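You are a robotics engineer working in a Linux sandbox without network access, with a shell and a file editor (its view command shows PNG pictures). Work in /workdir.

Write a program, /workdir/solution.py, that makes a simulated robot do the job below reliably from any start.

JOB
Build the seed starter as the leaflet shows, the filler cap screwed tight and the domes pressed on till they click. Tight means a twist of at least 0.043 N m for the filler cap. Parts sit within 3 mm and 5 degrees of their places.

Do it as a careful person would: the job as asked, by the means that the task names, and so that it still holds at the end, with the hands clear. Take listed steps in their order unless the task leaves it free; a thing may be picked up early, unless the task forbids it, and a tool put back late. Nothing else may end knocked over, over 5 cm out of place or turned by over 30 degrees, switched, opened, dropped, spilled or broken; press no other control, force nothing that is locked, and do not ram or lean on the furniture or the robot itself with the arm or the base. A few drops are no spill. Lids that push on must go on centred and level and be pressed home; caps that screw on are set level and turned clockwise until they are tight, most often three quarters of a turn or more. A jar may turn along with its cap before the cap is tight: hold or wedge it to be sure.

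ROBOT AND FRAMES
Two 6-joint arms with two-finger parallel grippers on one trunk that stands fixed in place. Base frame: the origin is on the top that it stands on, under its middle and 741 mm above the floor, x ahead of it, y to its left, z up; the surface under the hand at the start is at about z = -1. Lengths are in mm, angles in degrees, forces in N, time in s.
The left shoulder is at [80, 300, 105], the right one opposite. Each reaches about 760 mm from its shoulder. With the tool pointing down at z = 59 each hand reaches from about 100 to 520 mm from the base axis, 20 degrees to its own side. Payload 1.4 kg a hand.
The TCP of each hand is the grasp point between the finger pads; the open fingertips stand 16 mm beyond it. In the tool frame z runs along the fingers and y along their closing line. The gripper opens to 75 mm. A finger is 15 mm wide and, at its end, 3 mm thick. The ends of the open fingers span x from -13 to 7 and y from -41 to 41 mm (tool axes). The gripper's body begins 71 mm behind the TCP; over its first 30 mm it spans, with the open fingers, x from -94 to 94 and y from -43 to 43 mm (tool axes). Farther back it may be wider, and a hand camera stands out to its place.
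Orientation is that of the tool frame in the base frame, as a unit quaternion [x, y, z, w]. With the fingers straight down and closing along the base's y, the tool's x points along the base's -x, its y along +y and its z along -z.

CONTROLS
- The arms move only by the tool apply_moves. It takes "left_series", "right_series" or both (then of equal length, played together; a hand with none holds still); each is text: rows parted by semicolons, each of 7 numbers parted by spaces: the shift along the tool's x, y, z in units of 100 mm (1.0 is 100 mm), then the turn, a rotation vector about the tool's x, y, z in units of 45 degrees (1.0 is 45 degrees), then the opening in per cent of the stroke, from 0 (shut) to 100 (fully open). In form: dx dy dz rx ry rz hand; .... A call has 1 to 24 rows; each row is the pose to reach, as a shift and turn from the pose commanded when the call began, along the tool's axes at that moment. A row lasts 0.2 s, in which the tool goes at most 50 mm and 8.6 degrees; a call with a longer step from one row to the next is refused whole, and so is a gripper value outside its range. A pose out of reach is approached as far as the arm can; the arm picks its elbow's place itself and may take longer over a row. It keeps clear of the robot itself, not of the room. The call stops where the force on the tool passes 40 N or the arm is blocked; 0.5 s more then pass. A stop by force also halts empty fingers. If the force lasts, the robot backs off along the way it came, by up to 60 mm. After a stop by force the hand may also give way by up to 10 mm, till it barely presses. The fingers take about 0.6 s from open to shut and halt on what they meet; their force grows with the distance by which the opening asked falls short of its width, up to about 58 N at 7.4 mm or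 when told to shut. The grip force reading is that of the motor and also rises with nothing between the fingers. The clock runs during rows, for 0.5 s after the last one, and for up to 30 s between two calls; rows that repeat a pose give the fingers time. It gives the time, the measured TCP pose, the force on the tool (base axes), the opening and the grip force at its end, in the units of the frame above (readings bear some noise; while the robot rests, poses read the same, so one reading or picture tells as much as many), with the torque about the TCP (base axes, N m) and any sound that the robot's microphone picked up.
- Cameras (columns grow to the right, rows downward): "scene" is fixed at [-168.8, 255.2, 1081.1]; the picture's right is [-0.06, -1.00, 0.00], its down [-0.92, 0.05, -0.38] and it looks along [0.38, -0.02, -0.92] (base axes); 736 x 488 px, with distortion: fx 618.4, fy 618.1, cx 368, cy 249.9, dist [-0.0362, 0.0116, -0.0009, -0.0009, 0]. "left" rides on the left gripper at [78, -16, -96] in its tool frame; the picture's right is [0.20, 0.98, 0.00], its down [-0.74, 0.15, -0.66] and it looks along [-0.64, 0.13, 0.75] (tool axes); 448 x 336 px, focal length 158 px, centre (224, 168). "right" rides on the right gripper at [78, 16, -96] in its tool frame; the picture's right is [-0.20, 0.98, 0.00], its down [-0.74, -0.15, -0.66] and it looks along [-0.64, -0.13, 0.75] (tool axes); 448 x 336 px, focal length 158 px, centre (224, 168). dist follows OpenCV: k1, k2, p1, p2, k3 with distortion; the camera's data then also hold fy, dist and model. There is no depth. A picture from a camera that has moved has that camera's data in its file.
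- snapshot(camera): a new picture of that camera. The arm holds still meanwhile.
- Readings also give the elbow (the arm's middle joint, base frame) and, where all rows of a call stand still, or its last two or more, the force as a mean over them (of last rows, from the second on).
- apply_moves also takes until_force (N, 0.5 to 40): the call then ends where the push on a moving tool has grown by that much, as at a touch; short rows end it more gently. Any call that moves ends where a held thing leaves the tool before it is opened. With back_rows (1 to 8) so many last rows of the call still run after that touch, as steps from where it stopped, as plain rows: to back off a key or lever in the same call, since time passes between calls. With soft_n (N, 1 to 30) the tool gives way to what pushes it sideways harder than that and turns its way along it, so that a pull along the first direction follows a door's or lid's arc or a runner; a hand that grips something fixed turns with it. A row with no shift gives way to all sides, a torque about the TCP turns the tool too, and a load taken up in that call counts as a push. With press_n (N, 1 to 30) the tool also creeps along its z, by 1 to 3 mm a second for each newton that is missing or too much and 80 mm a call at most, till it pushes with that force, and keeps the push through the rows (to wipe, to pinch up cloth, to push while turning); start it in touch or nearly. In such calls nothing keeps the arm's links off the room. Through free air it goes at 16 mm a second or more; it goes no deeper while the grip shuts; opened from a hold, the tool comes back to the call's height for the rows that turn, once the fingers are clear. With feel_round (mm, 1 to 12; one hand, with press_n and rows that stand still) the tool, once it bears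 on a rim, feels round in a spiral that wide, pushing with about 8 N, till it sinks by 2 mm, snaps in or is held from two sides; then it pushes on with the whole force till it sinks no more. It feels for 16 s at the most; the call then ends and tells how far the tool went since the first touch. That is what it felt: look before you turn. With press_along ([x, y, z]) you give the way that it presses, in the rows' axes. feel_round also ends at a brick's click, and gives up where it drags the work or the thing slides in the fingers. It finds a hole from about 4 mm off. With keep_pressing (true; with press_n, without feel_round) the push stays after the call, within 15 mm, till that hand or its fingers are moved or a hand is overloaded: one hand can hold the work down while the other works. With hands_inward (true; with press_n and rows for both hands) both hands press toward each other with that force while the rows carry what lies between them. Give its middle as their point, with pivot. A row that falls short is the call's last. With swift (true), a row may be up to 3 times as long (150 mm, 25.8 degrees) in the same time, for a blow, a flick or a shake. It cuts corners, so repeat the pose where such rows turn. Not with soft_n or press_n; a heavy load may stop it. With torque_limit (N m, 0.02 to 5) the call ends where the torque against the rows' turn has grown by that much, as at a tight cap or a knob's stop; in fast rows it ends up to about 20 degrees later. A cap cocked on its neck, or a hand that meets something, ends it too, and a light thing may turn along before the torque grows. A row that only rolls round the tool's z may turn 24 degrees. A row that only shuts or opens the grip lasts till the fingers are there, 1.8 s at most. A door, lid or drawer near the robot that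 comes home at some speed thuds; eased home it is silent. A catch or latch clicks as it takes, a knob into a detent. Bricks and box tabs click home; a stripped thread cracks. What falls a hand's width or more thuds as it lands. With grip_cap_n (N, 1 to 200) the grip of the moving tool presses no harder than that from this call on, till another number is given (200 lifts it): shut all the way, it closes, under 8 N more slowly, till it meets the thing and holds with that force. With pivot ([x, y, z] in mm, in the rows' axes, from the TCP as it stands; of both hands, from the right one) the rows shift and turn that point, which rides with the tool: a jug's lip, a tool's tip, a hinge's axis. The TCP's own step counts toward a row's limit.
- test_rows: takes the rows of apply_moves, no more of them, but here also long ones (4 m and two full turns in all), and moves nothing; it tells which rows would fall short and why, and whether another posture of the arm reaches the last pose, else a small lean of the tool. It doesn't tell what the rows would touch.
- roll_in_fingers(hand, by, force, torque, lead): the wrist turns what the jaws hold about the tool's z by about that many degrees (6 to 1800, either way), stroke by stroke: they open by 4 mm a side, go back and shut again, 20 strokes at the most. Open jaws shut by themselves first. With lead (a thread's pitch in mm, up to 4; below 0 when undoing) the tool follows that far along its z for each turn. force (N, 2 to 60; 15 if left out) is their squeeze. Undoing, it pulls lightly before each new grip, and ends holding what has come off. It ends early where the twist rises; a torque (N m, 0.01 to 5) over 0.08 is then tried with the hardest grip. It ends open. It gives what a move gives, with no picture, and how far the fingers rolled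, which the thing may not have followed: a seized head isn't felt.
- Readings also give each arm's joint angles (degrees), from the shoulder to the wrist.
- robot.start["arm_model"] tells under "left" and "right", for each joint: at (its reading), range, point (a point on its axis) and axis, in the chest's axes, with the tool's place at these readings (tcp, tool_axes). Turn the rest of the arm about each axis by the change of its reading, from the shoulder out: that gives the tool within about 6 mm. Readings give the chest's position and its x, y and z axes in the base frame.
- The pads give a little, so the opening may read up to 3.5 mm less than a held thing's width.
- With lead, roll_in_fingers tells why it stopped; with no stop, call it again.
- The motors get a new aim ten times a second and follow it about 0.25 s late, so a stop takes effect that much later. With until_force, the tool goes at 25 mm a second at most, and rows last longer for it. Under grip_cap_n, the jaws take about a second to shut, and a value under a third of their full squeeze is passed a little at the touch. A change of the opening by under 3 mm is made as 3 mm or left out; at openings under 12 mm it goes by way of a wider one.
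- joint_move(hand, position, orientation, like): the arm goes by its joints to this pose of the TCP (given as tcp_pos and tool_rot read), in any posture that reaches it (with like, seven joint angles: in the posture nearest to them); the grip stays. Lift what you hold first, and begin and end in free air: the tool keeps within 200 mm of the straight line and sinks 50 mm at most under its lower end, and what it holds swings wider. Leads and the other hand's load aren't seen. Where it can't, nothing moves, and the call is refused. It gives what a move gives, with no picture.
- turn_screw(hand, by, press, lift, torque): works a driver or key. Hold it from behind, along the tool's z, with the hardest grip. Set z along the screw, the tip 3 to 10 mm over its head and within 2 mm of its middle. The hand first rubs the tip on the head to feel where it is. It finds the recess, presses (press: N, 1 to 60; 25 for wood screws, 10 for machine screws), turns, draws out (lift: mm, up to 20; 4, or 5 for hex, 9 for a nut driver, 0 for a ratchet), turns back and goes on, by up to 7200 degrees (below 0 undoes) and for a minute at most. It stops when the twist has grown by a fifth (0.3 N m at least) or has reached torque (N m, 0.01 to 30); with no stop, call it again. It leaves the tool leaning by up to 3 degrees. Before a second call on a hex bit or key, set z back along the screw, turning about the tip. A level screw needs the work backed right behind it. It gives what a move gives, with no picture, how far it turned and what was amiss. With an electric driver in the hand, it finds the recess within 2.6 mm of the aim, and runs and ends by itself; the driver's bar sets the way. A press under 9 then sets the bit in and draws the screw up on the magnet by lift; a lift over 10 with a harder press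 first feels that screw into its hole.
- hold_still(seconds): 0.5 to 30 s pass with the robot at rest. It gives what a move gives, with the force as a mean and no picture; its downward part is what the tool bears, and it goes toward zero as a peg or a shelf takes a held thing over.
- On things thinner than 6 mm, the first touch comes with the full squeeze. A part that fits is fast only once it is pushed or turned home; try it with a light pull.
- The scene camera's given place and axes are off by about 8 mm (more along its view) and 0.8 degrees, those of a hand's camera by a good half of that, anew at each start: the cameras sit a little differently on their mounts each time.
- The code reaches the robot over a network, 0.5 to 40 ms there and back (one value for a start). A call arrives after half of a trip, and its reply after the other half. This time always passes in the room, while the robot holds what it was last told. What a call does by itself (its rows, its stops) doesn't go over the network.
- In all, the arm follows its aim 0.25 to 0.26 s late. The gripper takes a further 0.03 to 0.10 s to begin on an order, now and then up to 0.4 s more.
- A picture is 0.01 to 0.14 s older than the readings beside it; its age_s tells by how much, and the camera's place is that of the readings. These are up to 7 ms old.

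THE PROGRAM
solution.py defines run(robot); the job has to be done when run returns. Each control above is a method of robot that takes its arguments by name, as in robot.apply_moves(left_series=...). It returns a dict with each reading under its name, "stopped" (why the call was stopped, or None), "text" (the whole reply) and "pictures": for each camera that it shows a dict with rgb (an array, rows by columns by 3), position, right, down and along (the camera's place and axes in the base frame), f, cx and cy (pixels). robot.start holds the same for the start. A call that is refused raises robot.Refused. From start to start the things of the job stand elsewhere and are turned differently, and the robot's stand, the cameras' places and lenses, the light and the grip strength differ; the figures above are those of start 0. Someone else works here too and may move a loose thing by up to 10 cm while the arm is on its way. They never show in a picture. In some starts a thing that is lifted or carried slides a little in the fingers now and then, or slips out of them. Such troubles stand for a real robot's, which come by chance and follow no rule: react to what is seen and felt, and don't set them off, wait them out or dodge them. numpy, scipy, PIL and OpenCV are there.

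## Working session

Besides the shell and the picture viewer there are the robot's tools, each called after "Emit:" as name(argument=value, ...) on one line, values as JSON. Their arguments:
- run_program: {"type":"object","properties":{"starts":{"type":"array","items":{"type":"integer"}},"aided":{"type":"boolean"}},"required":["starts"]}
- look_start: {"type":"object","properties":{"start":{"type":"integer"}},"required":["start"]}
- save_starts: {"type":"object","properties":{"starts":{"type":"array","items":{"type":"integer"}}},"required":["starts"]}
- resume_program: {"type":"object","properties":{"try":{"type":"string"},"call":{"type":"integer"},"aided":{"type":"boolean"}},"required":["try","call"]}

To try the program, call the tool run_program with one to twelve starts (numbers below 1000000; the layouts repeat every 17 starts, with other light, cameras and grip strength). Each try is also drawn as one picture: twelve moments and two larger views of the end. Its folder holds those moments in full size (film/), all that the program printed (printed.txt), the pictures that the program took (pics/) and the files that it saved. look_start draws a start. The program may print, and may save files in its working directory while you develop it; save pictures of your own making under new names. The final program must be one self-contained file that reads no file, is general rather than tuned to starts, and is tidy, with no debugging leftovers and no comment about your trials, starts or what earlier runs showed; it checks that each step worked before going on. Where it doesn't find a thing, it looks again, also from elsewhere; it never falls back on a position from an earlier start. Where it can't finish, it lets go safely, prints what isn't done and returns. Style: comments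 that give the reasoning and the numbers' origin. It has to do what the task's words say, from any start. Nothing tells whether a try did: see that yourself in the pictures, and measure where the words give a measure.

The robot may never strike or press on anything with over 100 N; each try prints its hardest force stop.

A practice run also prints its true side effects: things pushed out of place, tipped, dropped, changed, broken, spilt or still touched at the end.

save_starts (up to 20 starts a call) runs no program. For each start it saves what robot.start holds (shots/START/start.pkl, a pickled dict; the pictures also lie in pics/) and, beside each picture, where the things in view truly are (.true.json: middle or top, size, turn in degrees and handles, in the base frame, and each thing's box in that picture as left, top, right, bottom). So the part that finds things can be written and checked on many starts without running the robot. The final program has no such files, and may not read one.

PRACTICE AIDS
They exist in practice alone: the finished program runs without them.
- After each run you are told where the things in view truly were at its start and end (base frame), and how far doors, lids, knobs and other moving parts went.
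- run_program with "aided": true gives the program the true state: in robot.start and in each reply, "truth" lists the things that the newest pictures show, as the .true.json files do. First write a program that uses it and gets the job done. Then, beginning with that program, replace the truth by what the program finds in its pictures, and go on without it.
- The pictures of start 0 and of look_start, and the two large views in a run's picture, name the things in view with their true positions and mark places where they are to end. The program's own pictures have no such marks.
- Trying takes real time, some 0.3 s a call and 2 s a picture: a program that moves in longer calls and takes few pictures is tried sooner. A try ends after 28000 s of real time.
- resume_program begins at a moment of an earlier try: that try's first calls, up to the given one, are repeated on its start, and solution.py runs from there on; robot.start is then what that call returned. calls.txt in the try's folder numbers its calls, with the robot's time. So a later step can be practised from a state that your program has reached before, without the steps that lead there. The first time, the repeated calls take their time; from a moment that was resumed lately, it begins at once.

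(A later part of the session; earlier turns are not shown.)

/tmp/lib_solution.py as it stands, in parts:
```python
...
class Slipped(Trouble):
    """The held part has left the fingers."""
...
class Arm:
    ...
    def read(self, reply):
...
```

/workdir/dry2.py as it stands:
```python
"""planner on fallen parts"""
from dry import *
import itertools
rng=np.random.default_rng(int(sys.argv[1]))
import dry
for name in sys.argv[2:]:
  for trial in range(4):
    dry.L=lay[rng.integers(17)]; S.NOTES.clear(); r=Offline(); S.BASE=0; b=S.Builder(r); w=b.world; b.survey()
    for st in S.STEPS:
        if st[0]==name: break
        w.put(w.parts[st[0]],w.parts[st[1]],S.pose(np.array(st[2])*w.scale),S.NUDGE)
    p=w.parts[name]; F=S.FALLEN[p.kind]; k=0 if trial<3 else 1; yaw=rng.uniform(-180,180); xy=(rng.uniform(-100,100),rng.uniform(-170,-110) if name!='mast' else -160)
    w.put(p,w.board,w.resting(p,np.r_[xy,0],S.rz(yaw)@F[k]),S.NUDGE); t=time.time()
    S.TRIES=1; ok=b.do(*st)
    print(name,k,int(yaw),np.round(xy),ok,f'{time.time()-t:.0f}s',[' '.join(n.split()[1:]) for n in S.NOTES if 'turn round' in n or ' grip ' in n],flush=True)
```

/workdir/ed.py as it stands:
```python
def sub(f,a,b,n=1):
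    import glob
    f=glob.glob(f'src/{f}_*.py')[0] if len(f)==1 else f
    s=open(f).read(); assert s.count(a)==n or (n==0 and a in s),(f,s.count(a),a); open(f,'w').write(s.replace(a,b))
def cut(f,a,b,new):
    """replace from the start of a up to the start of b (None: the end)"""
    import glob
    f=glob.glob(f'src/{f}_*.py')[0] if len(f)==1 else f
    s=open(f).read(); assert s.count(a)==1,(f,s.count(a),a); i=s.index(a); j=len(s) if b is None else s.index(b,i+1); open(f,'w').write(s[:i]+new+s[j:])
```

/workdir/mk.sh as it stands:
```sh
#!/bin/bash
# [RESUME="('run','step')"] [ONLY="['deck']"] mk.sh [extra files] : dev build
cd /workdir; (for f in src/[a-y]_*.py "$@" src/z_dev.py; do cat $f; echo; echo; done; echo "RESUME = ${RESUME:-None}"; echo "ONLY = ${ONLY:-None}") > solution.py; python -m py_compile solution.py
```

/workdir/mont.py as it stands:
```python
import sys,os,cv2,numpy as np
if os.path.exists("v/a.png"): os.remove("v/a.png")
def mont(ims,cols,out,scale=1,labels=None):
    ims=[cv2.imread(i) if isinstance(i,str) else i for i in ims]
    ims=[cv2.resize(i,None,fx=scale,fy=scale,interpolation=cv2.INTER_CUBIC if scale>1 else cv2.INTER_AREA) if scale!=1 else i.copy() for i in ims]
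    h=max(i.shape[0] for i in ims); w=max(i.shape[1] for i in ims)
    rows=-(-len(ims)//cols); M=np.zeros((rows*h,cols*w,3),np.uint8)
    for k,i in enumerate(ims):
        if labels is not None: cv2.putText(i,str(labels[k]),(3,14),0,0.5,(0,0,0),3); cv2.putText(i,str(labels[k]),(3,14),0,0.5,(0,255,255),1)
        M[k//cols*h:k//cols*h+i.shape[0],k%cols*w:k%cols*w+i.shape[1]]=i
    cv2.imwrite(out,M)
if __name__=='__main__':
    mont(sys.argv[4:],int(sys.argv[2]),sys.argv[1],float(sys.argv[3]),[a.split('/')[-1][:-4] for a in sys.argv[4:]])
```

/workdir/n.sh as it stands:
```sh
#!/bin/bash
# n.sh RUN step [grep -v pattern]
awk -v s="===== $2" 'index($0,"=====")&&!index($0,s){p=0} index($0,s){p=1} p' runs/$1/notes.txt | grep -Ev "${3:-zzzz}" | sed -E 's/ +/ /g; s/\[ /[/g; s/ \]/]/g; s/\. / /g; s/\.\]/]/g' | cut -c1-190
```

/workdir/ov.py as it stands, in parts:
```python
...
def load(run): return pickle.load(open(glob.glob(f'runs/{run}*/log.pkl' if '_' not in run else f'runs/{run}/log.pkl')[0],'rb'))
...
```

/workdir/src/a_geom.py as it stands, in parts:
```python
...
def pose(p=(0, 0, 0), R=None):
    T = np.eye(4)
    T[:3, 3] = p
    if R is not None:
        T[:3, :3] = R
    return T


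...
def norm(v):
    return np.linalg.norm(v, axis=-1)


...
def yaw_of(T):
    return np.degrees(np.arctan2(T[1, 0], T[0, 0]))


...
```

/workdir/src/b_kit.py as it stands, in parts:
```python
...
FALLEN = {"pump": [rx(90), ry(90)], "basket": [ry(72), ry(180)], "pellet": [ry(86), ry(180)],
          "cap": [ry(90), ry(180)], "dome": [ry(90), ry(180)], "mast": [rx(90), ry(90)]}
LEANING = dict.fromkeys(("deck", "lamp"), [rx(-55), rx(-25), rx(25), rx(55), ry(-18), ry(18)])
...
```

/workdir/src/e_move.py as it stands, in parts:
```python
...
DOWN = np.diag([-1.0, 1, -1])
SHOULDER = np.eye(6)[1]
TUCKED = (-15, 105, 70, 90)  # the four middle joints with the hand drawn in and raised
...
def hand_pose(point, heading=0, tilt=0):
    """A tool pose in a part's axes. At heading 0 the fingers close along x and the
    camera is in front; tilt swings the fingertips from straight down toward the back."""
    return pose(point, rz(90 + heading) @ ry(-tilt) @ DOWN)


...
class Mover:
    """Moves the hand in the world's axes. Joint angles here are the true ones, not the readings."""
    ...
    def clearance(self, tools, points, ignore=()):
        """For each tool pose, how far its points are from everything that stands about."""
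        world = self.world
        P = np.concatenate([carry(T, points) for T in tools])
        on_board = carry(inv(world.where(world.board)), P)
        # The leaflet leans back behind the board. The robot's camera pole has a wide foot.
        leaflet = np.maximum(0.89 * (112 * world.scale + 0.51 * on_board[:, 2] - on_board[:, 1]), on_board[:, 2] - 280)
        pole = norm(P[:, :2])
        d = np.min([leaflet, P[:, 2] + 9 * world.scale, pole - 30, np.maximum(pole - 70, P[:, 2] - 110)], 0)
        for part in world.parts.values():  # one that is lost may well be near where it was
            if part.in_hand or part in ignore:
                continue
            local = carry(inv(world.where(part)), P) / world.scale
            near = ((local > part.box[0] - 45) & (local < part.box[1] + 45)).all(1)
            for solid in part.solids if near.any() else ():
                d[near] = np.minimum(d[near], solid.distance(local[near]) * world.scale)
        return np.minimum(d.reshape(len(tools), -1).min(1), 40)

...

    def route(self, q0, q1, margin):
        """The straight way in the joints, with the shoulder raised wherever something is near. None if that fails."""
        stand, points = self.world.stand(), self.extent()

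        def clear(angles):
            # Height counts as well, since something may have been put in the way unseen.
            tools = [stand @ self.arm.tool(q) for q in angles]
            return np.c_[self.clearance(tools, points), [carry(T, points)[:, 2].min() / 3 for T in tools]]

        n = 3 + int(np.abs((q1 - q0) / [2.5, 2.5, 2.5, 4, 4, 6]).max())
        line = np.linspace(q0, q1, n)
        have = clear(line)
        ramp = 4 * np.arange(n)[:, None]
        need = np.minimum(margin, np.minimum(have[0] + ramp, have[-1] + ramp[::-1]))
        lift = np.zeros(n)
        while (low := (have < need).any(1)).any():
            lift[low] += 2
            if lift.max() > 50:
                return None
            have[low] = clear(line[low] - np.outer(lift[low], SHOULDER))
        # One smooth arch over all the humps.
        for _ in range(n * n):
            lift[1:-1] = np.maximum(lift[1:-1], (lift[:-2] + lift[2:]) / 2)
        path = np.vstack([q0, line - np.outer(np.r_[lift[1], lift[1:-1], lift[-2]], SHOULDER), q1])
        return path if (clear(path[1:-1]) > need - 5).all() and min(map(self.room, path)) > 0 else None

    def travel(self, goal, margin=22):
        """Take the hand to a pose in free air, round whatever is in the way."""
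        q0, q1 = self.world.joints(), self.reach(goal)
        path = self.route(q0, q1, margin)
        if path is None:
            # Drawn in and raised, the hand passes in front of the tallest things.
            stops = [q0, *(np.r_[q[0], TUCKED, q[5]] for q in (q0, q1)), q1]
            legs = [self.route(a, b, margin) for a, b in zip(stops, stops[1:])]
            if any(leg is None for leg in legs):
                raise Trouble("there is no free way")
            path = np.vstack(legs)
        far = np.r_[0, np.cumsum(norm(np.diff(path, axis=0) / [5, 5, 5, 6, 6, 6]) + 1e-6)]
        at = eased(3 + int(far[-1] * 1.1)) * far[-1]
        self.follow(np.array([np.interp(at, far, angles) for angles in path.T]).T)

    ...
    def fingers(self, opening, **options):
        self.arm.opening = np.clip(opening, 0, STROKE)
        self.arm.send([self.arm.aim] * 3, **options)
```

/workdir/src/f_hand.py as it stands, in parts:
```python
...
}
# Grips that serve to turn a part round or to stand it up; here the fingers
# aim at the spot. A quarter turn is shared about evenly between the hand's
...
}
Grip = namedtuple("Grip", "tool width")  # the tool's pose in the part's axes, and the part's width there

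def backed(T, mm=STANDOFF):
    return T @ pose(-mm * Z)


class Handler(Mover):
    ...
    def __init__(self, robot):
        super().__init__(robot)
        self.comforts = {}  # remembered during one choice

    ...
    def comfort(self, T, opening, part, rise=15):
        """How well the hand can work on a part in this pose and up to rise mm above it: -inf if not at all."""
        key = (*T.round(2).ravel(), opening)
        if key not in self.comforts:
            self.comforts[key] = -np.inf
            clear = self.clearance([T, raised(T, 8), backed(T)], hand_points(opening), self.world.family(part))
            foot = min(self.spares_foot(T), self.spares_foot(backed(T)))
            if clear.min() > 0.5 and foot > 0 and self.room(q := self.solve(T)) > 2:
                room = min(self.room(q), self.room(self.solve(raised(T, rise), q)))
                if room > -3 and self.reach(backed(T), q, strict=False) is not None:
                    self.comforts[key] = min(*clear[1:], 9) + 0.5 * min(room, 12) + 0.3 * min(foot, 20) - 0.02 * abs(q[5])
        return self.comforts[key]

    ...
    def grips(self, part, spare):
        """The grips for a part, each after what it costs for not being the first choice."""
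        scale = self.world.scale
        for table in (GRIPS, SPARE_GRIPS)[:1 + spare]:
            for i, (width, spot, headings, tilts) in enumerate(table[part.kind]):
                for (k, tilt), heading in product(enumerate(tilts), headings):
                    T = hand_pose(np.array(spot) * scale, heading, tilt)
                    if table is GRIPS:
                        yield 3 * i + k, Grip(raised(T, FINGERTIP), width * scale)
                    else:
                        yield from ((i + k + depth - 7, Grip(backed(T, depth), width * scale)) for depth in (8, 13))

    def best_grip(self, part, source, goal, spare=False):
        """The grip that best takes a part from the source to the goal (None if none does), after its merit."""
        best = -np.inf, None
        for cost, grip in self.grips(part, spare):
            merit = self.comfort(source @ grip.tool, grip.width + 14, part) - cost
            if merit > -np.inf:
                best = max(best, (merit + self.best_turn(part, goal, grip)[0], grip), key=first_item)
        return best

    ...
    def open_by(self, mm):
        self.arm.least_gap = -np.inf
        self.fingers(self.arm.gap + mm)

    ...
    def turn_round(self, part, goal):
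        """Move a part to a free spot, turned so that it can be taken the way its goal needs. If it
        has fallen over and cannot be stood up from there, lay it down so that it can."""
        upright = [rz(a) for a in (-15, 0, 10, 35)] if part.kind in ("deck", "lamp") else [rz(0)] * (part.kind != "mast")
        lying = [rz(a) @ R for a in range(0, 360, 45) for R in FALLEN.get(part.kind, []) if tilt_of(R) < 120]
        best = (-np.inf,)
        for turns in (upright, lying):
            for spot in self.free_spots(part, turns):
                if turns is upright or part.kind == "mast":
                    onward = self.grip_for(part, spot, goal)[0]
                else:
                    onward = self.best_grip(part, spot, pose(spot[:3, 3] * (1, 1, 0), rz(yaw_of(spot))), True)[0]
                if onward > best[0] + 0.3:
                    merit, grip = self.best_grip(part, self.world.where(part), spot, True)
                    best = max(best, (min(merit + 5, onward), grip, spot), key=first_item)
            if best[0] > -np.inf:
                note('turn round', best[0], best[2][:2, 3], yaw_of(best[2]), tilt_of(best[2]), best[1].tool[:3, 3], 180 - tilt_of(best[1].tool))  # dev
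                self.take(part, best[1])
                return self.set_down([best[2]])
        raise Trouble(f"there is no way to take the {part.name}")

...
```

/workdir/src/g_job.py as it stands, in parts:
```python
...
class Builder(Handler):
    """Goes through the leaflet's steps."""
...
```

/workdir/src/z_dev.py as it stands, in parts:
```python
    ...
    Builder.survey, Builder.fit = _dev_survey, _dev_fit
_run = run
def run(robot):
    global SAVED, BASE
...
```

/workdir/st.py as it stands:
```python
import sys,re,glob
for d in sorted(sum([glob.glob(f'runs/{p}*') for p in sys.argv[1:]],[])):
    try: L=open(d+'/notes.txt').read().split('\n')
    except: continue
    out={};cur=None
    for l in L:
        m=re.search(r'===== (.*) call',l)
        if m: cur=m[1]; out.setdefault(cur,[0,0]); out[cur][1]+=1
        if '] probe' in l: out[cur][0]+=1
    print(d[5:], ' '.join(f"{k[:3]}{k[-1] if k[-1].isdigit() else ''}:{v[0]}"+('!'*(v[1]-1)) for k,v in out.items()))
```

```bash
cd /workdir && sed -i 's/w=b.world; b.survey()/b.survey(); w=b.world/' dry2.py; (python dry2.py 1 'pellet 1' pump cap > /tmp/d1 2>&1 & python dry2.py 2 mast 'purple basket' 'dome 1' > /tmp/d2 2>&1; wait); cat /tmp/d1 /tmp/d2 | sed -E "s/\.[0-9]*//g; s/[' ]+/ /g; s/,//g" | cut -c1-220
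```

```text
pellet 1 0 162 [ -71 -113] True 8s [ turn round 39 [267 572] -94 0 [-9 2 51] 52  grip 41 [-52 17 98 54 90 2] ]
pellet 1: there is no way to take the pellet 1
pellet 1 0 -67 [ -15 -120] False 69s []
pellet 1 0 17 [ -94 -125] True 82s [ turn round 39 [266 480] 128 86 [-8 0 43] 90  turn round 41 [257 582] -96 0 [-6 0 48] 52  grip 41 [-55 17 97 54 89 -1] ]
pellet 1: there is no way to take the pellet 1
pellet 1 1 13 [ -34 -123] False 68s []
pump: there is no way to take the pump
pump 0 -16 [ -73 -146] False 17s []
pump: there is no way to take the pump
pump 0 -106 [ -48 -125] False 17s []
pump: there is no way to take the pump
pump 0 -5 [ 96 -112] False 18s []
pump: there is no way to take the pump
pump 1 80 [ 8 -153] False 17s []
cap: there is no way to take the cap
cap 0 169 [ 3 -163] False 56s []
cap: there is no way to take the cap
cap 0 44 [ 55 -133] False 61s []
cap: there is no way to take the cap
cap 0 -165 [ 6 -142] False 62s []
cap: there is no way to take the cap
cap 1 -157 [ 28 -119] False 59s []
mast: there is no free way
mast 0 -72 [ 63 -160] False 1s [ grip 33 [-64 1 144 62 69 33 ] ]
mast: there is no way to take the mast
mast 0 -146 [ 20 -160] False 3s []
mast 0 -112 [ -89 -160] True 3s [ turn round 32 [335 577] -86 90 [ 0 13 144] 90  grip 32 [-91 9 133 36 55 92] ]
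mast: there is no free way
mast 1 -81 [ 31 -160] False 0s [ grip 29 [-132 -33 166 66 60 54] ]
purple basket 0 -125 [ -13 -130] True 5s [ turn round 41 [136 607] -85 0 [-6 1 47 ] 52  grip 41 [-76 20 94 65 90 3] ]
purple basket 0 -27 [ 27 -112] True 6s [ turn round 41 [185 566] -89 0 [-6 -1 45] 52  grip 41 [-64 16 100 63 90 -3] ]
purple basket 0 -39 [ -63 -149] True 69s [ turn round 39 [178 589] -4 72 [-7 -2 43] 90  turn round 41 [203 587] -94 0 [-3 -5 48 ] 52  grip 41 [-64 21 92 65 90 6] ]
purple basket: there is no way to take the purple basket
purple basket 1 3 [ 78 -123] False 65s []
dome 1 0 152 [ -6 -128] True 84s [ turn round 32 [202 423] -87 90 [-7 2 11] 90  turn round 37 [203 408 ] -87 0 [-9 0 21 ] 46  grip 39 [-39 -16 140 48 96 37] ]
dome 1 0 -141 [ -79 -158] True 77s [ turn round 33 [142 546] -85 90 [-8 0 11] 90  turn round 38 [149 455] -85 0 [-9 2 20] 46  grip 40 [-63 -6 133 53 90 16] ]
dome 1: there is no way to take the dome 1
dome 1 0 64 [ 70 -131] False 69s []
dome 1: there is no way to take the dome 1
dome 1 1 -33 [ 3 -134] False 71s []
```

```bash
cd /workdir && cat > /tmp/e.py <<'E'
from ed import *
cut('f','# Grips that serve to turn','Grip = namedtuple','''# Grips that serve to turn a part round or to stand it up; here the fingers aim at the spot. The
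# hand's tilts before and after share the quarter turn, which keeps it off the board in both.
ANY_TILT = range(-142, 143, 8)
SPARE_GRIPS = {
    "pump": [(12.8, (0, 0, 48), ANY_WAY, range(-110, 111, 8))],
    "deck": [(26, (NECK_X, 0, 22), ANY_WAY, (0, 15, -15))],
    "cap": [(35, (0, 0, 10), ANY_WAY, (-20, 0, 20))],
    "basket": [(50, (0, 0, 44), ANY_WAY, ANY_TILT)],
    "pellet": [(28.3, (0, 0, 44), ANY_WAY, ANY_TILT)],
    "dome": [(49, (0, 0, 12), ANY_WAY, (-20, 0, 20))],
    "mast": [(20, (0, 0, 146), (0, 180), ANY_TILT), (12, (0, 0, 146), (-90, 90), ANY_TILT)],
    "lamp": [(38.6, (x, -29.6, 11), (-90, 90), (0, 12)) for x in (-32, 32)]
            + [(29, LAMP_SLEEVE + 16 * Z, (0, 180), (-20, 0, 20))],
}
''')
sub('f','''        key = (*T.round(2).ravel(), opening)
''','''        if T[2, 2] > -0.45 or abs(T[2, 1]) > 0.45:  # the fingers point down and close about level
            return -np.inf
        key = (*T.round(2).ravel(), opening)
''')
cut('f','        scale = self.world.scale\n        for table','\n    def best_grip','''        scale = self.world.scale
        for i, (width, spot, headings, tilts) in enumerate(GRIPS[part.kind]):
            for (k, tilt), heading in product(enumerate(tilts), headings):
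                yield 3 * i + k, Grip(hand_pose(np.array(spot) * scale + FINGERTIP * Z, heading, tilt), width * scale)
        for i, (width, spot, headings, tilts) in enumerate(SPARE_GRIPS[part.kind] if spare else ()):
            for heading, tilt, depth in product(headings, tilts, (8, 13)):
                yield i + depth - 7, Grip(backed(hand_pose(np.array(spot) * scale, heading, tilt), depth), width * scale)
''')
sub('f','''    def best_grip(self, part, source, goal, spare=False):
        """The grip that best takes a part from the source to the goal (None if none does), after its merit."""
        best = -np.inf, None
        for cost, grip in self.grips(part, spare):
''','''    def best_grip(self, part, source, goal, spare=False):
        """The grip that best takes a part from the source to the goal (None if none does), after its merit."""
        if (part, spare) not in self.memo:
            self.memo[part, spare] = list(self.grips(part, spare))
        best = -np.inf, None
        for cost, grip in self.memo[part, spare]:
''')
sub('f','self.comforts','self.memo',0)
sub('f','# remembered during one choice','# grips and comforts, kept during one choice')
cut('f','        upright = [rz(a)','        best = (-np.inf,)','''        all_round = range(0, 360, 45)
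        upright = [rz(a) for a in {"deck": [0], "lamp": (-15, 10, 35), "pump": all_round, "mast": []}.get(part.kind, [0])]
        lying = [rz(a) @ rx(90) for a in all_round if part.box[1, 2] > 50]
''')
sub('b','"cap": [ry(90), ry(180)], "dome": [ry(90), ry(180)]','"cap": [ry(180)], "dome": [ry(180)]')
E
PYTHONPATH=. python /tmp/e.py; ./mk.sh;  (python dry2.py 1 'pellet 1' pump > /tmp/d1 2>&1 & python dry2.py 2 mast 'purple basket' > /tmp/d2 2>&1; wait); cat /tmp/d1 /tmp/d2 | sed -E "s/\.[0-9]*//g; s/[' ]+/ /g; s/,//g" | cut -c1-220
```

```text
pellet 1 0 162 [ -71 -113] True 9s [ turn round 40 [267 572] -94 0 [-10 2 50] 58  grip 41 [-52 17 98 54 90 2] ]
pellet 1: there is no way to take the pellet 1
pellet 1 0 -67 [ -15 -120] False 64s []
pellet 1 0 17 [ -94 -125] True 73s [ turn round 39 [266 480] -141 90 [-7 0 42] 102  turn round 41 [257 582] -96 0 [-5 -1 48] 50  grip 41 [-55 17 97 54 89 -1] ]
pellet 1 1 13 [ -34 -123] True 63s [ turn round 38 [200 403] 179 90 [-6 -6 32] 134  turn round 41 [203 580] -90 0 [-4 -4 45] 58  grip 41 [-62 11 106 52 89 -3] ]
pump 0 -16 [ -73 -146] True 10s [ turn round 31 [137 664] 94 90 [-0 12 51] 74  turn round 36 [229 671] 94 0 [-1 6 52] 58  grip 37 [-67 31 78 71 99 102 ] ]
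pump: there is no way to take the pump
pump 0 -106 [ -48 -125] False 6s []
pump: there is no way to take the pump
pump 0 -5 [ 96 -112] False 7s []
pump: there is no way to take the pump
pump 1 80 [ 8 -153] False 6s []
mast: there is no free way
mast 0 -72 [ 63 -160] False 1s [ grip 35 [-63 -2 145 62 70 35] ]
mast 0 -146 [ 20 -160] True 3s [ turn round 35 [220 246 ] 173 90 [ 0 12 141] 106  grip 35 [-49 22 116 68 72 30] ]
mast 0 -112 [ -89 -160] True 3s [ turn round 35 [193 312] -176 90 [ 0 12 147] 74  grip 35 [-68 25 110 72 76 21] ]
mast: there is no free way
mast 1 -81 [ 31 -160] False 0s [ grip 30 [-128 -38 165 67 61 60] ]
purple basket 0 -125 [ -13 -130] True 7s [ turn round 41 [136 607] -85 0 [-3 0 49] 26  grip 41 [-76 20 94 65 90 3] ]
purple basket 0 -27 [ 27 -112] True 7s [ turn round 41 [185 566] -89 0 [-5 -1 46] 50  grip 41 [-64 16 100 63 90 -3] ]
purple basket: there is no free way
purple basket 0 -39 [ -63 -149] False 6s [ turn round 36 [262 582] -94 0 [-7 1 53] 34 ]
purple basket 1 3 [ 78 -123] True 75s [ turn round 39 [177 440] 6 90 [ 4 -4 37] 134  turn round 41 [155 647] -83 0 [ 4 -4 48] 50  grip 41 [-75 30 80 69 90 5] ]
```

```bash
cd /workdir && cat > /tmp/e.py <<'E'
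from ed import *
sub('f','''onward = self.best_grip(part, spot, pose(spot[:3, 3] * (1, 1, 0), rz(yaw_of(spot))), True)[0]''','''onward = max(self.best_grip(part, spot, pose(spot[:3, 3] * (1, 1, 0), spot[:3, :3] @ rx(-90) @ R), True)[0]
                                 for R in upright)''')
E
PYTHONPATH=. python /tmp/e.py; ./mk.sh; sed -i 's/^        return path if (clear(path\[1:-1\]) > need - 5).all() and min(map(self.room, path)) > 0 else None/        ok = (clear(path[1:-1]) > need - 5).all(), min(map(self.room, path))\n        if not ok[0] or ok[1] <= 0: print("route", ok, q0, q1, lift.max(), (clear(path[1:-1]) - need).min(0), self.arm.limits.T)\n&/; s/^            if lift.max() > 50:/            if lift.max() > 50: print("lift", q0, q1, np.flatnonzero(low), n, have[low][0], need[low][0])\n&/' solution.py; python dry2.py 2 mast 'purple basket' 2>&1 | head -30 | cut -c1-200; ./mk.sh
```

```text
lift [-63.4  -9.9 138.4  77.2  70.2  35.2] [ -9.4 -23.3 111.5  34.6  78.4  -7.4] [1 2 3 4 5 6 7 8] 24 [20.1  6.7] [14.7 21.3]
lift [-63.4  -9.9 138.4  77.2  70.2  35.2] [-63.4 -15.  105.   70.   90.   35.2] [1 2 3 4 5 6] 16 [24.2  8.1] [14.7 21.3]
mast: there is no free way
mast 0 -72 [  63. -160.] False 1s ['grip 35.15 [-63.4 -2.3 145.7 62.2 70.2 35.2]']
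mast 0 -146 [  20. -160.] True 3s ['turn round 35.27 [220.8 246. ] 173.87 90.00 [ 0. 12.5 141.8] 106.00', 'grip 35.27 [-49.4 22.3 116.7 68.3 72.5 30.2]']
mast 0 -112 [ -89. -160.] True 3s ['turn round 35.10 [193. 312.3] -176.63 90.00 [ 0. 12.5 147.7] 74.00', 'grip 35.10 [-68. 25.9 110.6 72.9 76.9 21.9]']
lift [-62.2  30.9  68.4  80.7  90.   -8.9] [-142.   -35.3  157.2   79.9   65.9   45.7] [32 33 34 35 36] 38 [40.  20.9] [22. 22.]
lift [-142.   -15.   105.    70.    90.    45.7] [-142.   -35.3  157.2   79.9   65.9   45.7] [18 19 20 21] 23 [40.  18.9] [22. 22.]
mast: there is no free way
mast 1 -81 [  31. -160.] False 0s ['grip 30.97 [-128.1 -38.2 165.7 67.7 61.5 60.4]']
purple basket 0 -125 [ -13. -130.] True 7s ['turn round 41.21 [136.6 607.4] -85.02 0.00 [-3.4 0.9 49.2] 26.00', 'grip 41.21 [-76.5 20.6 94.1 65.3 90. 3.5]']
purple basket 0 -27 [  27. -112.] True 6s ['turn round 41.08 [185.8 566.5] -89.10 0.00 [-5.9 -1.6 46.1] 50.00', 'grip 41.08 [-64.2 16. 100.9 63.1 90. -3.3]']
lift [-51.2  16.5  88.8  74.7  90.   -5.5] [ 76.8 -33.1 164.4  85.7 123.8 -52.8] [41 42 43 44 45 46 47 48 49 50 51 52] 54 [40. 19.] [22. 22.]
lift [ 76.8 -15.  105.   70.   90.  -52.8] [ 76.8 -33.1 164.4  85.7 123.8 -52.8] [18 19 20 21 22 23] 26 [40.  19.8] [22. 22.]
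purple basket: there is no free way
purple basket 0 -39 [ -63. -149.] False 6s ['turn round 36.18 [262.1 582.8] -94.30 0.00 [-7. 1.9 53.9] 34.00']
purple basket 1 3 [  78. -123.] True 71s ['turn round 39.04 [177.7 440.7] 6.24 90.00 [ 4.1 -4.1 37.5] 134.00', 'turn round 41.21 [155.1 647.5] -83.76 0.00 [ 4.3 -4.3 48.2] 50.00', 'grip 41.21 [-75.4 3
```

```bash
cd /workdir && cat > /tmp/e.py <<'E'
from ed import *
sub('e','SHOULDER = np.eye(6)[1]','SHOULDER, ELBOW = np.eye(6)[1:3]')
sub('e','''        # The leaflet leans back behind the board. The robot's camera pole has a wide foot.
''','''        # The leaflet leans back behind the board. The robot's camera pole is wider at its foot, as wide as the arm's.
''')
sub('e','''        pole = norm(P[:, :2])
        d = np.min([leaflet, P[:, 2] + 9 * world.scale, pole - 30, np.maximum(pole - 70, P[:, 2] - 110)], 0)
''','''        pole = norm(P[:, :2])
        feet = np.minimum(pole - 70, norm(P[:, :2] - self.arm.points[0, :2]) - 45)
        d = np.min([leaflet, P[:, 2] + 9 * world.scale, pole - 30, np.maximum(feet, P[:, 2] - 110)], 0)
''')
sub('e','''    def route(self, q0, q1, margin):
        """The straight way in the joints, with the shoulder raised wherever something is near. None if that fails."""
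''','''    def route(self, q0, q1, margin, joint=SHOULDER):
        """The straight way in the joints, with the shoulder raised wherever something is near, or
        else the elbow, which serves better close to the arm's foot. None if both fail."""
''')
cut('e','        while (low := (have < need)','    def travel','''        while (low := (have < need).any(1)).any() and lift.max() < 50:
            lift[low] += 2
            have[low] = clear(line[low] - np.outer(lift[low], joint))
        # One smooth arch over all the humps.
        for _ in range(n * n):
            lift[1:-1] = np.maximum(lift[1:-1], (lift[:-2] + lift[2:]) / 2)
        path = np.vstack([q0, line - np.outer(np.r_[lift[1], lift[1:-1], lift[-2]], joint), q1])
        if not low.any() and (clear(path[1:-1]) > need - 5).all() and min(map(self.room, path)) > 0:
            return path
        return self.route(q0, q1, margin, ELBOW) if joint is SHOULDER else None

''')
sub('z','''_run = run
''','''_insert, _follow = Builder.insert, Mover.follow
def _dev_insert(b, part, *a):
    b.drop = DROP.pop(part.name, None); return _insert(b, part, *a)
def _dev_follow(b, path, *a, **k):
    share, b.drop = getattr(b, 'drop', None), None
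    if share is None: return _follow(b, path, *a, **k)
    _follow(b, path[:int(share * len(path)) + 1]); b.open_by(12); b.fingers(0)
    raise Slipped('let fall for practice')
Builder.insert, Mover.follow = _dev_insert, _dev_follow
_run = run
''')
s=open('mk.sh').read().replace('echo "ONLY','echo "DROP = dict(${DROP})"; echo "ONLY'); open('mk.sh','w').write(s)
E
PYTHONPATH=. python /tmp/e.py; ./mk.sh; (python dry2.py 2 mast 'purple basket' > /tmp/d1 2>&1 & python dry.py 0 3 6 9 10 12 > /tmp/d2 2>&1; wait); cat /tmp/d1 /tmp/d2 | grep -v 'calls\|is built' | sed -E "s/\.[0-9]*//g; s/[' ]+/ /g; s/,//g" | cut -c1-200
```

```text
mast 0 -72 [ 63 -160] True 1s [ grip 35 [-63 -2 145 62 70 35] ]
mast 0 -146 [ 20 -160] True 3s [ turn round 35 [220 246 ] 173 90 [ 0 12 141] 106  grip 35 [-49 22 116 68 72 30] ]
mast 0 -112 [ -89 -160] True 3s [ turn round 35 [193 312] -176 90 [ 0 12 147] 74  grip 35 [-68 25 110 72 76 21] ]
mast: there is no way to take the mast
mast 1 -81 [ 31 -160] False 2s []
purple basket 0 -125 [ -13 -130] True 6s [ turn round 41 [136 607] -85 0 [-3 0 49] 26  grip 41 [-76 20 94 65 90 3] ]
purple basket 0 -27 [ 27 -112] True 6s [ turn round 41 [185 566] -89 0 [-5 -1 46] 50  grip 41 [-64 16 100 63 90 -3] ]
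purple basket 0 -39 [ -63 -149] True 63s [ turn round 39 [215 488] -139 90 [-7 -2 43] 86  turn round 41 [203 587] -94 0 [-5 1 48] 50  grip 41 [-64 21 92 65 90 6] ]
purple basket 1 3 [ 78 -123] True 70s [ turn round 39 [177 440] 6 90 [ 4 -4 37] 134  turn round 41 [155 647] -83 0 [ 4 -4 48] 50  grip 41 [-75 30 80 69 90 5] ]
0 1958 [ 40  35  41  41  41  40  41  41  41  39  40  40  41  40 ] [ [171] turn round 40 [246 564] -59 0 [-30 -28 18] 0 ]
3 2035 [ 40  40  41  40  40  41  41  41  41  39  40  40  40  40 ] [ [174] turn round 40 [184 661] -47 0 [-28 -28 18] 12 ]
6 1966 [ 40  37  41  41  41  40  41  41  41  40  40  41  41  40 ] [ [173] turn round 40 [231 580] -55 0 [-30 -27 18] 0 ]
9 1963 [ 40  32  41  41  41  40  41  41  41  40  40  41  41  40 ] [ [173] turn round 40 [214 567] -54 0 [-29 -27 18] 0 ]
10 2073 [ 40  41  41  41  41  40  41  41  41  40  40  41  41  40 ] [ [21] turn round 41 [183 454] -90 0 [86 0 28] 15  [186] turn round 40 [211 566] -55 0 [-29 -27 18] 0 ]
12 2013 [ 40  41  41  39  40  41  41  41  41  38  39  40  40  40 ] [ [175] turn round 40 [208 660] -51 0 [-28 -28 18] 12 ]
```

Emit:
run_program(starts=[29,27,26,32], aided=true)

```text
start 29: the program ran to its end; ended at 834 s after 465 calls; force stops 0; side effects: none; picture: runs/023_start29/film.png
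truly, at the start (base frame, mm): mini pump middle [188.0, 602.0, 36.0], turned -87.0 degrees; pod deck middle [210.0, 424.0, 21.0], turned -87.0 degrees; yellow pod basket middle [209.0, 249.0, 34.0], turned -87.0 degrees; peat pellet middle [298.0, 254.0, 34.0], turned -87.0 degrees; purple pod basket middle [212.0, 186.0, 34.0], turned -87.0 degrees; peat pellet middle [302.0, 192.0, 34.0], turned -87.0 degrees; peat pellet middle [305.0, 129.0, 34.0], turned -87.0 degrees; lamp mast middle [377.0, 613.0, 101.0], turned -87.0 degrees; lamp head middle [277.0, 696.0, 19.0], turned -177.0 degrees; filler cap middle [273.0, 607.0, 13.0], turned -87.0 degrees; pod dome middle [388.0, 259.0, 21.0], turned -87.0 degrees; pod dome middle [391.0, 197.0, 21.0], turned -87.0 degrees; pod dome middle [395.0, 134.0, 21.0], turned -87.0 degrees; planter tank middle [356.0, 432.0, 42.0], turned -87.0 degrees; potting board middle [293.0, 429.0, 22.0], turned -87.0 degrees; linen napkin middle [344.0, -91.0, 14.0], its own corners [[364.0, -75.0, -2.0], [387.0, -171.0, 1.0], [407.0, -165.0, 19.0], [349.0, 43.0, -2.0]], 28% lying open
truly, at the end (base frame, mm): pod deck middle [344.0, 432.0, 86.0], turned -87.0 degrees; yellow pod basket middle [339.0, 515.0, 70.0], turned -148.0 degrees; peat pellet middle [338.0, 514.0, 75.0], turned -42.0 degrees; purple pod basket middle [342.0, 456.0, 70.0], turned 47.0 degrees; peat pellet middle [342.0, 455.0, 75.0], turned -29.0 degrees; orange pod basket middle [346.0, 398.0, 70.0], turned 3.0 degrees; peat pellet middle [345.0, 399.0, 75.0], turned -27.0 degrees; lamp mast middle [406.0, 435.0, 129.0], turned -87.0 degrees; lamp head middle [368.0, 432.0, 212.0], turned -87.0 degrees; filler cap middle [349.0, 342.0, 97.0], turned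 -54.0 degrees; pod dome middle [339.0, 515.0, 105.0], turned 72.0 degrees; pod dome middle [342.0, 456.0, 105.0], turned 80.0 degrees; pod dome middle [346.0, 398.0, 105.0], turned 16.0 degrees; linen napkin middle [344.0, -91.0, 14.0], its own corners [[364.0, -75.0, -2.0], [387.0, -171.0, 1.0], [407.0, -165.0, 19.0], [349.0, 43.0, -2.0]], 28% lying open; guest tray leaflet middle [593.0, -105.0, 130.0], turned -87.0 degrees; planter tank middle [356.0, 432.0, 42.0], turned -87.0 degrees
[46] pump 0.76 0.90 [ 0.2 -0.5 -0. ] 0 0.54
[68] deck 0.87 0.84 [-0.4  0.   0. ] 0 0.40
[192] yellow basket 0.83 0.88 [-0.6 -0.1 -0. ] 0 0.63
[217] purple basket 0.84 0.97 [-0.9 -0.4  0.2] 0 0.94
[238] orange basket 0.85 0.93 [-0. -0. -0.] 0 0.04
[259] pellet 1 0.79 0.71 [ 0.4  0.2 -0. ] 0 0.39
[279] pellet 2 0.87 0.71 [0.4 0.7 0. ] 0 0.84
[303] pellet 3 0.81 0.71 [-0.5  0.7  0. ] 1 1.38
[330] dome 1 0.82 0.83 [-0.   0.1  0.1] 0 0.13
[360] dome 2 0.80 0.89 [ 0.1 -0.3 -0. ] 0 0.28
[390] dome 3 0.79 0.78 [ 0.1 -0.5 -0.2] 0 0.61
[419] mast 0.79 0.50 [-1.   0.   0.6] 0 0.97
[464] lamp 0.64 0.62 [-0.4  0.2 -0. ] 0 0.43
The seed starter is built.
465 calls 127 pics 1083 s cpu 75

start 27: the program ran to its end; ended at 730 s after 412 calls; force stops 0; side effects: none; picture: runs/023_start27/film.png
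truly, at the start (base frame, mm): pod deck middle [198.0, 333.0, 16.0], turned -90.0 degrees; yellow pod basket middle [186.0, 161.0, 28.0], turned -90.0 degrees; peat pellet middle [275.0, 160.0, 28.0], turned -90.0 degrees; purple pod basket middle [186.0, 99.0, 28.0], turned -90.0 degrees; peat pellet middle [275.0, 99.0, 28.0], turned -90.0 degrees; orange pod basket middle [186.0, 38.0, 28.0], turned -90.0 degrees; peat pellet middle [274.0, 37.0, 28.0], turned -90.0 degrees; lamp mast middle [375.0, 510.0, 94.0], turned -90.0 degrees; lamp head middle [282.0, 597.0, 14.0], turned 180.0 degrees; filler cap middle [272.0, 510.0, 8.0], turned -90.0 degrees; pod dome middle [364.0, 160.0, 15.0], turned -90.0 degrees; pod dome middle [363.0, 98.0, 15.0], turned -90.0 degrees; pod dome middle [363.0, 37.0, 15.0], turned -90.0 degrees; planter tank middle [343.0, 333.0, 36.0], turned -90.0 degrees; seed starter leaflet middle [546.0, 336.0, 125.0], turned -90.0 degrees; guest tray leaflet middle [546.0, -219.0, 125.0], turned -90.0 degrees
truly, at the end (base frame, mm): pod deck middle [332.0, 332.0, 79.0], turned -91.0 degrees; yellow pod basket middle [333.0, 414.0, 64.0], turned -1.0 degrees; peat pellet middle [332.0, 413.0, 69.0], turned -33.0 degrees; purple pod basket middle [331.0, 356.0, 64.0], turned 29.0 degrees; peat pellet middle [332.0, 357.0, 69.0], turned -27.0 degrees; orange pod basket middle [332.0, 299.0, 64.0], turned 33.0 degrees; peat pellet middle [332.0, 300.0, 69.0], turned -41.0 degrees; lamp mast middle [393.0, 332.0, 122.0], turned -90.0 degrees; lamp head middle [355.0, 331.0, 204.0], turned -90.0 degrees; filler cap middle [331.0, 244.0, 90.0], turned -35.0 degrees; pod dome middle [333.0, 414.0, 98.0], turned -2.0 degrees; pod dome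 middle [331.0, 356.0, 98.0], turned -62.0 degrees; pod dome middle [332.0, 299.0, 98.0], turned -89.0 degrees; guest tray leaflet middle [546.0, -219.0, 125.0], turned -90.0 degrees; linen napkin middle [299.0, -189.0, 9.0], its own corners [[321.0, -174.0, -7.0], [337.0, -272.0, -5.0], [358.0, -267.0, 13.0], [312.0, -56.0, -7.0]], 28% lying open; planter tank middle [343.0, 333.0, 36.0], turned -90.0 degrees
[40] pump 0.73 0.89 [ 0.1 -0.6 -0. ] 0 0.58
[60] deck 0.87 0.82 [-0.3 -0.1  0. ] 0 0.28
[158] yellow basket 0.83 0.96 [0.1 0.4 0. ] 0 0.44
[180] purple basket 0.85 0.97 [ 0.2 -0.2 -0. ] 0 0.30
[202] orange basket 0.83 0.88 [ 0.2 -0.2 -0. ] 0 0.33
[223] pellet 1 0.79 0.69 [-0.4 -0.4 -0. ] 0 0.55
[243] pellet 2 0.84 0.73 [0.4 0.5 0. ] 0 0.63
[265] pellet 3 0.81 0.71 [0.2 0.8 0.2] 1 1.12
[290] dome 1 0.77 0.84 [0.3 0.3 0. ] 0 0.58
[316] dome 2 0.90 0.88 [-0.3 -0.  -0.2] 0 0.45
[341] dome 3 0.87 0.78 [ 0.7 -0.  -0.1] 0 0.72
[367] mast 0.81 0.50 [-0.2  0.   0.2] 0 0.68
[411] lamp 0.74 0.56 [-0.1  0.3 -0. ] 0 0.32
The seed starter is built.
412 calls 121 pics 974 s cpu 71

start 26: the program ran to its end; ended at 769 s after 426 calls; force stops 0; side effects: none; picture: runs/023_start26/film.png
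truly, at the start (base frame, mm): mini pump middle [192.0, 511.0, 35.0], turned -89.0 degrees; pod deck middle [205.0, 334.0, 20.0], turned -89.0 degrees; yellow pod basket middle [196.0, 162.0, 33.0], turned -89.0 degrees; peat pellet middle [285.0, 163.0, 33.0], turned -89.0 degrees; purple pod basket middle [197.0, 100.0, 33.0], turned -89.0 degrees; peat pellet middle [286.0, 101.0, 33.0], turned -89.0 degrees; orange pod basket middle [198.0, 39.0, 33.0], turned -89.0 degrees; peat pellet middle [287.0, 40.0, 33.0], turned -89.0 degrees; lamp mast middle [378.0, 513.0, 99.0], turned -89.0 degrees; lamp head middle [284.0, 599.0, 19.0], turned -179.0 degrees; pod dome middle [373.0, 164.0, 20.0], turned -89.0 degrees; pod dome middle [374.0, 103.0, 20.0], turned -89.0 degrees; pod dome middle [375.0, 41.0, 20.0], turned -89.0 degrees; planter tank middle [349.0, 336.0, 40.0], turned -89.0 degrees; seed starter leaflet middle [547.0, 344.0, 130.0], turned -88.0 degrees; potting board middle [287.0, 335.0, 21.0], turned -89.0 degrees
truly, at the end (base frame, mm): pod deck middle [338.0, 336.0, 84.0], turned -89.0 degrees; yellow pod basket middle [336.0, 417.0, 68.0], turned 9.0 degrees; peat pellet middle [336.0, 418.0, 74.0], turned -24.0 degrees; purple pod basket middle [337.0, 360.0, 68.0], turned 33.0 degrees; peat pellet middle [338.0, 360.0, 73.0], turned -28.0 degrees; orange pod basket middle [339.0, 303.0, 68.0], turned 38.0 degrees; peat pellet middle [340.0, 303.0, 74.0], turned -52.0 degrees; lamp mast middle [399.0, 337.0, 127.0], turned -89.0 degrees; lamp head middle [362.0, 336.0, 209.0], turned -89.0 degrees; filler cap middle [339.0, 247.0, 95.0], turned 27.0 degrees; pod dome middle [336.0, 417.0, 103.0], turned -1.0 degrees; pod dome middle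 [337.0, 360.0, 103.0], turned -59.0 degrees; pod dome middle [339.0, 303.0, 103.0], turned -89.0 degrees; linen napkin middle [315.0, -186.0, 14.0], its own corners [[337.0, -171.0, -2.0], [355.0, -268.0, 0.0], [376.0, -263.0, 18.0], [326.0, -53.0, -2.0]], 28% lying open; guest tray leaflet middle [563.0, -211.0, 130.0], turned -89.0 degrees; planter tank middle [349.0, 336.0, 40.0], turned -89.0 degrees
[46] pump 0.62 0.86 [ 0.2 -0.4 -0. ] 0 0.50
[83] deck 0.86 0.86 [-0.3 -0.2  0. ] 0 0.36
[175] yellow basket 0.81 0.85 [-0.2 -0.   0. ] 0 0.20
[197] purple basket 0.83 0.98 [ 0.2 -0.4 -0. ] 0 0.39
[224] orange basket 0.84 0.97 [ 0.3 -0.3 -0. ] 0 0.44
[245] pellet 1 0.80 0.74 [0.  0.3 0. ] 0 0.26
[265] pellet 2 0.82 0.81 [0.2 0.8 0.1] 0 1.20
[287] pellet 3 0.83 0.76 [-0.3 -0.3 -0. ] 0 0.64
[310] dome 1 0.77 0.82 [-0.4 -0.9 -0.3] 0 0.91
[334] dome 2 0.88 0.88 [-0.2  0.2 -0. ] 0 0.26
[355] dome 3 0.83 0.77 [ 1.3  1.  -0.3] 0 1.66
[380] mast 0.78 0.50 [0.2 0.1 0. ] 0 0.30
[425] lamp 0.73 0.61 [-0.5 -0.6 -1.6] 2 2.05
The seed starter is built.
426 calls 125 pics 1005 s cpu 73

start 32: the program ran to its end; ended at 792 s after 440 calls; force stops 0; side effects: none; picture: runs/023_start32/film.png
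truly, at the start (base frame, mm): mini pump middle [223.0, 526.0, 39.0], turned -92.0 degrees; pod deck middle [227.0, 342.0, 24.0], turned -92.0 degrees; yellow pod basket middle [208.0, 164.0, 37.0], turned -92.0 degrees; peat pellet middle [300.0, 160.0, 37.0], turned -92.0 degrees; purple pod basket middle [206.0, 100.0, 37.0], turned -92.0 degrees; peat pellet middle [298.0, 96.0, 37.0], turned -92.0 degrees; orange pod basket middle [203.0, 36.0, 37.0], turned -92.0 degrees; peat pellet middle [295.0, 33.0, 37.0], turned -92.0 degrees; lamp mast middle [416.0, 518.0, 105.0], turned -92.0 degrees; lamp head middle [323.0, 612.0, 22.0], turned 178.0 degrees; filler cap middle [310.0, 523.0, 16.0], turned -92.0 degrees; pod dome middle [392.0, 156.0, 24.0], turned -92.0 degrees; pod dome middle [390.0, 93.0, 24.0], turned -92.0 degrees; pod dome middle [387.0, 29.0, 24.0], turned -92.0 degrees; planter tank middle [377.0, 336.0, 45.0], turned -92.0 degrees; potting board middle [312.0, 339.0, 24.0], turned -92.0 degrees
truly, at the end (base frame, mm): pod deck middle [365.0, 337.0, 90.0], turned -92.0 degrees; yellow pod basket middle [367.0, 421.0, 74.0], turned -21.0 degrees; peat pellet middle [367.0, 422.0, 79.0], turned -30.0 degrees; purple pod basket middle [366.0, 363.0, 74.0], turned 29.0 degrees; peat pellet middle [365.0, 364.0, 79.0], turned -36.0 degrees; orange pod basket middle [363.0, 303.0, 74.0], turned 26.0 degrees; peat pellet middle [363.0, 304.0, 79.0], turned -47.0 degrees; lamp mast middle [429.0, 334.0, 134.0], turned -92.0 degrees; lamp head middle [390.0, 336.0, 220.0], turned -92.0 degrees; filler cap middle [361.0, 245.0, 101.0], turned 34.0 degrees; pod dome middle [367.0, 421.0, 110.0], turned 42.0 degrees; pod dome middle [366.0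, 363.0, 110.0], turned -75.0 degrees; pod dome middle [363.0, 303.0, 110.0], turned -90.0 degrees; guest tray leaflet middle [559.0, -222.0, 132.0], turned -92.0 degrees; linen napkin middle [313.0, -183.0, 16.0], its own corners [[335.0, -170.0, 0.0], [348.0, -268.0, 3.0], [369.0, -263.0, 21.0], [331.0, -51.0, 0.0]], 28% lying open; planter tank middle [377.0, 336.0, 45.0], turned -92.0 degrees
[48] pump 0.80 0.93 [ 0.4 -0.4 -0.1] 0 0.47
deck: it has slipped from the fingers
[85] deck 0.87 0.80 [-0.3  0.1  0. ] 0 0.36
[184] yellow basket 0.85 0.94 [ 0.3 -0.4 -0. ] 0 0.48
[205] purple basket 0.85 0.97 [ 0.1 -0.  -0. ] 0 0.12
[227] orange basket 0.85 0.93 [-0.4 -0.3  0. ] 0 0.52
[247] pellet 1 0.84 0.74 [-0.2  0.2  0.1] 0 0.81
[267] pellet 2 0.82 0.83 [0.1 1.1 0. ] 0 1.48
[288] pellet 3 0.78 0.74 [-0.2  0.2 -0. ] 0 0.23
[314] dome 1 0.81 0.80 [0.4 0.2 0.5] 0 0.82
[342] dome 2 0.85 0.88 [ 0.3 -0.2  0. ] 0 0.36
[365] dome 3 0.82 0.75 [ 0.3  0.4 -0. ] 0 0.58
[396] mast 0.81 0.50 [-0.1 -0.  -0. ] 0 0.06
[439] lamp 0.69 0.63 [-0.2 -0.8 -1.4] 2 2.02
The seed starter is built.
440 calls 125 pics 1016 s cpu 78
```

```bash
cd /workdir && ./n.sh 023_start32 deck 'guess|realign' | cut -c1-160 | head -40; python st.py 023; grep -h -A12 '===== deck' runs/0[12]*/notes.txt | grep 'in hand' | sed -E 's/ +/ /g'; python - <<'E'
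from ov import load
for r in ('023_start32','022_start29','023_start29'):
    s,L=load(r)
    print(r,[(i,x['o']['left_finger_gap'],x['o']['left_grasp_force']) for i,x in enumerate(L[44:62],45) if x['name']=='apply_moves'])
E
```

```text
[48] ===== deck call 48
[48] grip 38.14 [-24.1 -3.3 130.4 54.2 90.6 -26.2]
[51] look#16 0.79 | err [-0.2 -0.6 -0] true 227 342 24 tilt 0 yaw -92
[51] at deck 535.77 0.86 0.78
[53] look#17 0.78 | err [-0.2 -0.5 -0] true 227 342 24 tilt 0 yaw -92
[53] at deck 517.32 0.84 0.80
[53] settle True 0 [0.4 0.7 -0.4 0 -0.2 -0] -> [0.4 0.7 -0.4 0 -0.2 -0]
[54] settle True 0 [-0.7 0.1 -0.7 -0 0.2 -0] -> [-0.7 0.1 -0.7 -0 0.2 -0]
[56] EXTRA apply_moves {'stopped': 'stopped in row 8 (left hand): the held thing left the tool; the commanded pose is now the measured one', 'stopped in row 8 (
[56] deck: it has slipped from the fingers
[59] ===== deck call 59
[61] look#18 0.78
[61] sighted board [227.9 343.5 19.4] 0 0 True
[63] look#19 0.82
[63] sighted board [227.8 343.4 19.4] 0 0 True
[63] grip 37.28 [-24 -2.5 129.7 54.1 90.5 -26.4]
[65] look#20 0.81 | err [-0.6 -0.3 0.1] true 230 343 24 tilt 0 yaw -93
[65] at deck 543.54 0.86 0.79
[67] look#21 0.78 | err [-0.7 -0.3 0.1] true 230 343 24 tilt 0 yaw -93
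[67] at deck 511.44 0.84 0.79
[67] settle True 0 [0.9 -0.7 0.9 0.1 -0.1 0.1] -> [0.9 -0.7 0.9 0.1 -0.1 0.1]
[68] settle True 0 [0.6 0 -0.9 0.2 -0.4 -0.2] -> [0.6 0 -0.9 0.2 -0.4 -0.2]
[71] look#22 0.77 deck:458/0.78/0.78 | err [-0.3 -0.4 0.4] true 230 344 50 tilt 0 yaw -93
[71] in hand [-0 -0.3 0.9 -0.3 -0 0.2] 21.40
[73] look#23 0.77 deck:458/0.77/0.79 | err [-0.3 0.2 0.2] true 368 339 115 tilt 0 yaw -93
[73] at tank 289.97 0.75 0.63
[75] look#24 0.81 deck:459/0.78/0.79 | err [-0.5 -0.5 -0.2] true 367 337 102 tilt 0 yaw -92
[76] settle True 1 [-0.6 -0.2 -5 -0.2 -0.2 0] -> [-0.4 0.1 -7 -0.2 0.2 -0.1]
[77] look#25 0.80 deck:459/0.77/0.79 | err [-0 -0.6 -0] true 366 337 104 tilt 0 yaw -92
[77] settle True 0 [-0.3 -0.1 -7.1 -0.3 0.2 -0.1] -> [-0.3 -0.1 -7.1 -0.3 0.2 -0.1]
[79] look#26 0.71 deck:458/0.60/0.79 | err [-0.1 -0.4 -1] true 366 336 93 tilt 1 yaw -92
[79] probe -4.84 [-0.7 1 1.4]
[80] lowered 2.47 [-2.1 -0.3 4.9]
[81] pushed 0.20 [2 -0.9 10.2]
[85] look#27 0.85 | err [-0 -0.3 -0.7] true 366 337 90 tilt 0 yaw -92
[85] at deck 547.01 0.87 0.80
[85] deck 0.87 0.80 [-0.3 0.1 0] 0 0.36
023_start26 pum:1 dec:1 cap:1 yel:1 pur:1 ora:1 pel1:1 pel2:1 pel3:1 dom1:1 dom2:1 dom3:1 mas:1 lam:1
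023_start27 pum:1 dec:1 cap:1 yel:1 pur:1 ora:1 pel1:1 pel2:1 pel3:1 dom1:1 dom2:1 dom3:1 mas:1 lam:1
023_start29 pum:1 dec:1 cap:3 yel:1 pur:1 ora:1 pel1:1 pel2:1 pel3:1 dom1:1 dom2:1 dom3:1 mas:1 lam:1
023_start32 pum:1 dec:1! cap:1 yel:1 pur:1 ora:1 pel1:1 pel2:1 pel3:1 dom1:1 dom2:1 dom3:1 mas:1 lam:1
[49] in hand [-0. 0.2 -0.2 -0. -0. 0.1] 21.60
[52] in hand [ 0.1 0.5 0.5 0. -0.2 0.1] 21.60
[52] in hand [-0. 0.1 0.9 -0.1 0. 0.1] 22.10
[49] in hand [-0.1 0.5 0.8 -0.2 -0.1 -0.1] 21.80
[46] in hand [-0. 0.1 0.2 -0.1 -0.1 0. ] 21.60
[51] in hand [0.1 1. 0.2 0.6 0. 0. ] 22.10
[53] in hand [-0.4 0.4 1.4 0.1 0. 0. ] 22.80
[52] in hand [-0.2 0.7 0.5 0.1 0.1 0.2] 23.00
[48] in hand [ 0.1 -1.3 0. -0.3 -0.2 -0.1] 20.90
[61] in hand [ 0. 0.4 0.1 0. -0. -0. ] 21.80
[50] in hand [ 0. -0.6 0.4 0.1 -0.1 0.2] 21.80
[62] in hand [ 0.1 -0.5 -0.4 -0.2 -0. 0. ] 21.40
[43] in hand [-0. -0.7 0.9 -0.3 0. -0.2] 22.00
[48] in hand [-0. -0.6 0.6 -0. -0. 0.1] 20.70
[54] in hand [ 0. 0.1 0.1 -0. -0.4 0. ] 20.90
023_start32 [(45, 11.7, 21.4), (46, 20.7, 0.1), (47, 20.7, 0.0), (49, 37.7, 0.0), (50, 37.7, 0.1), (52, 37.7, 0.0), (54, 37.7, 0.1), (55, 21.4, 42.3), (56, 0.0, 19.0), (57, 9.9, 0.0), (59, 9.9, 0.2), (60, 75.0, 0.1), (62, 75.0, 0.0)]
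022_start29 [(45, 36.3, 0.0), (46, 20.9, 41.1), (47, 20.9, 41.2), (49, 0.7, 0.1), (50, 10.7, 0.0), (52, 10.7, 0.2), (53, 74.6, 0.0), (55, 74.6, 0.1), (57, 74.6, 0.1), (59, 74.6, 0.0), (61, 74.6, 0.0)]
023_start29 [(45, 20.4, 0.0), (47, 36.3, 0.0), (49, 36.3, 0.0), (51, 36.3, 0.1), (52, 20.9, 41.6), (53, 20.9, 41.1), (55, 20.9, 40.8), (57, 20.9, 41.2), (59, 20.9, 41.1), (61, 20.9, 41.4)]
```

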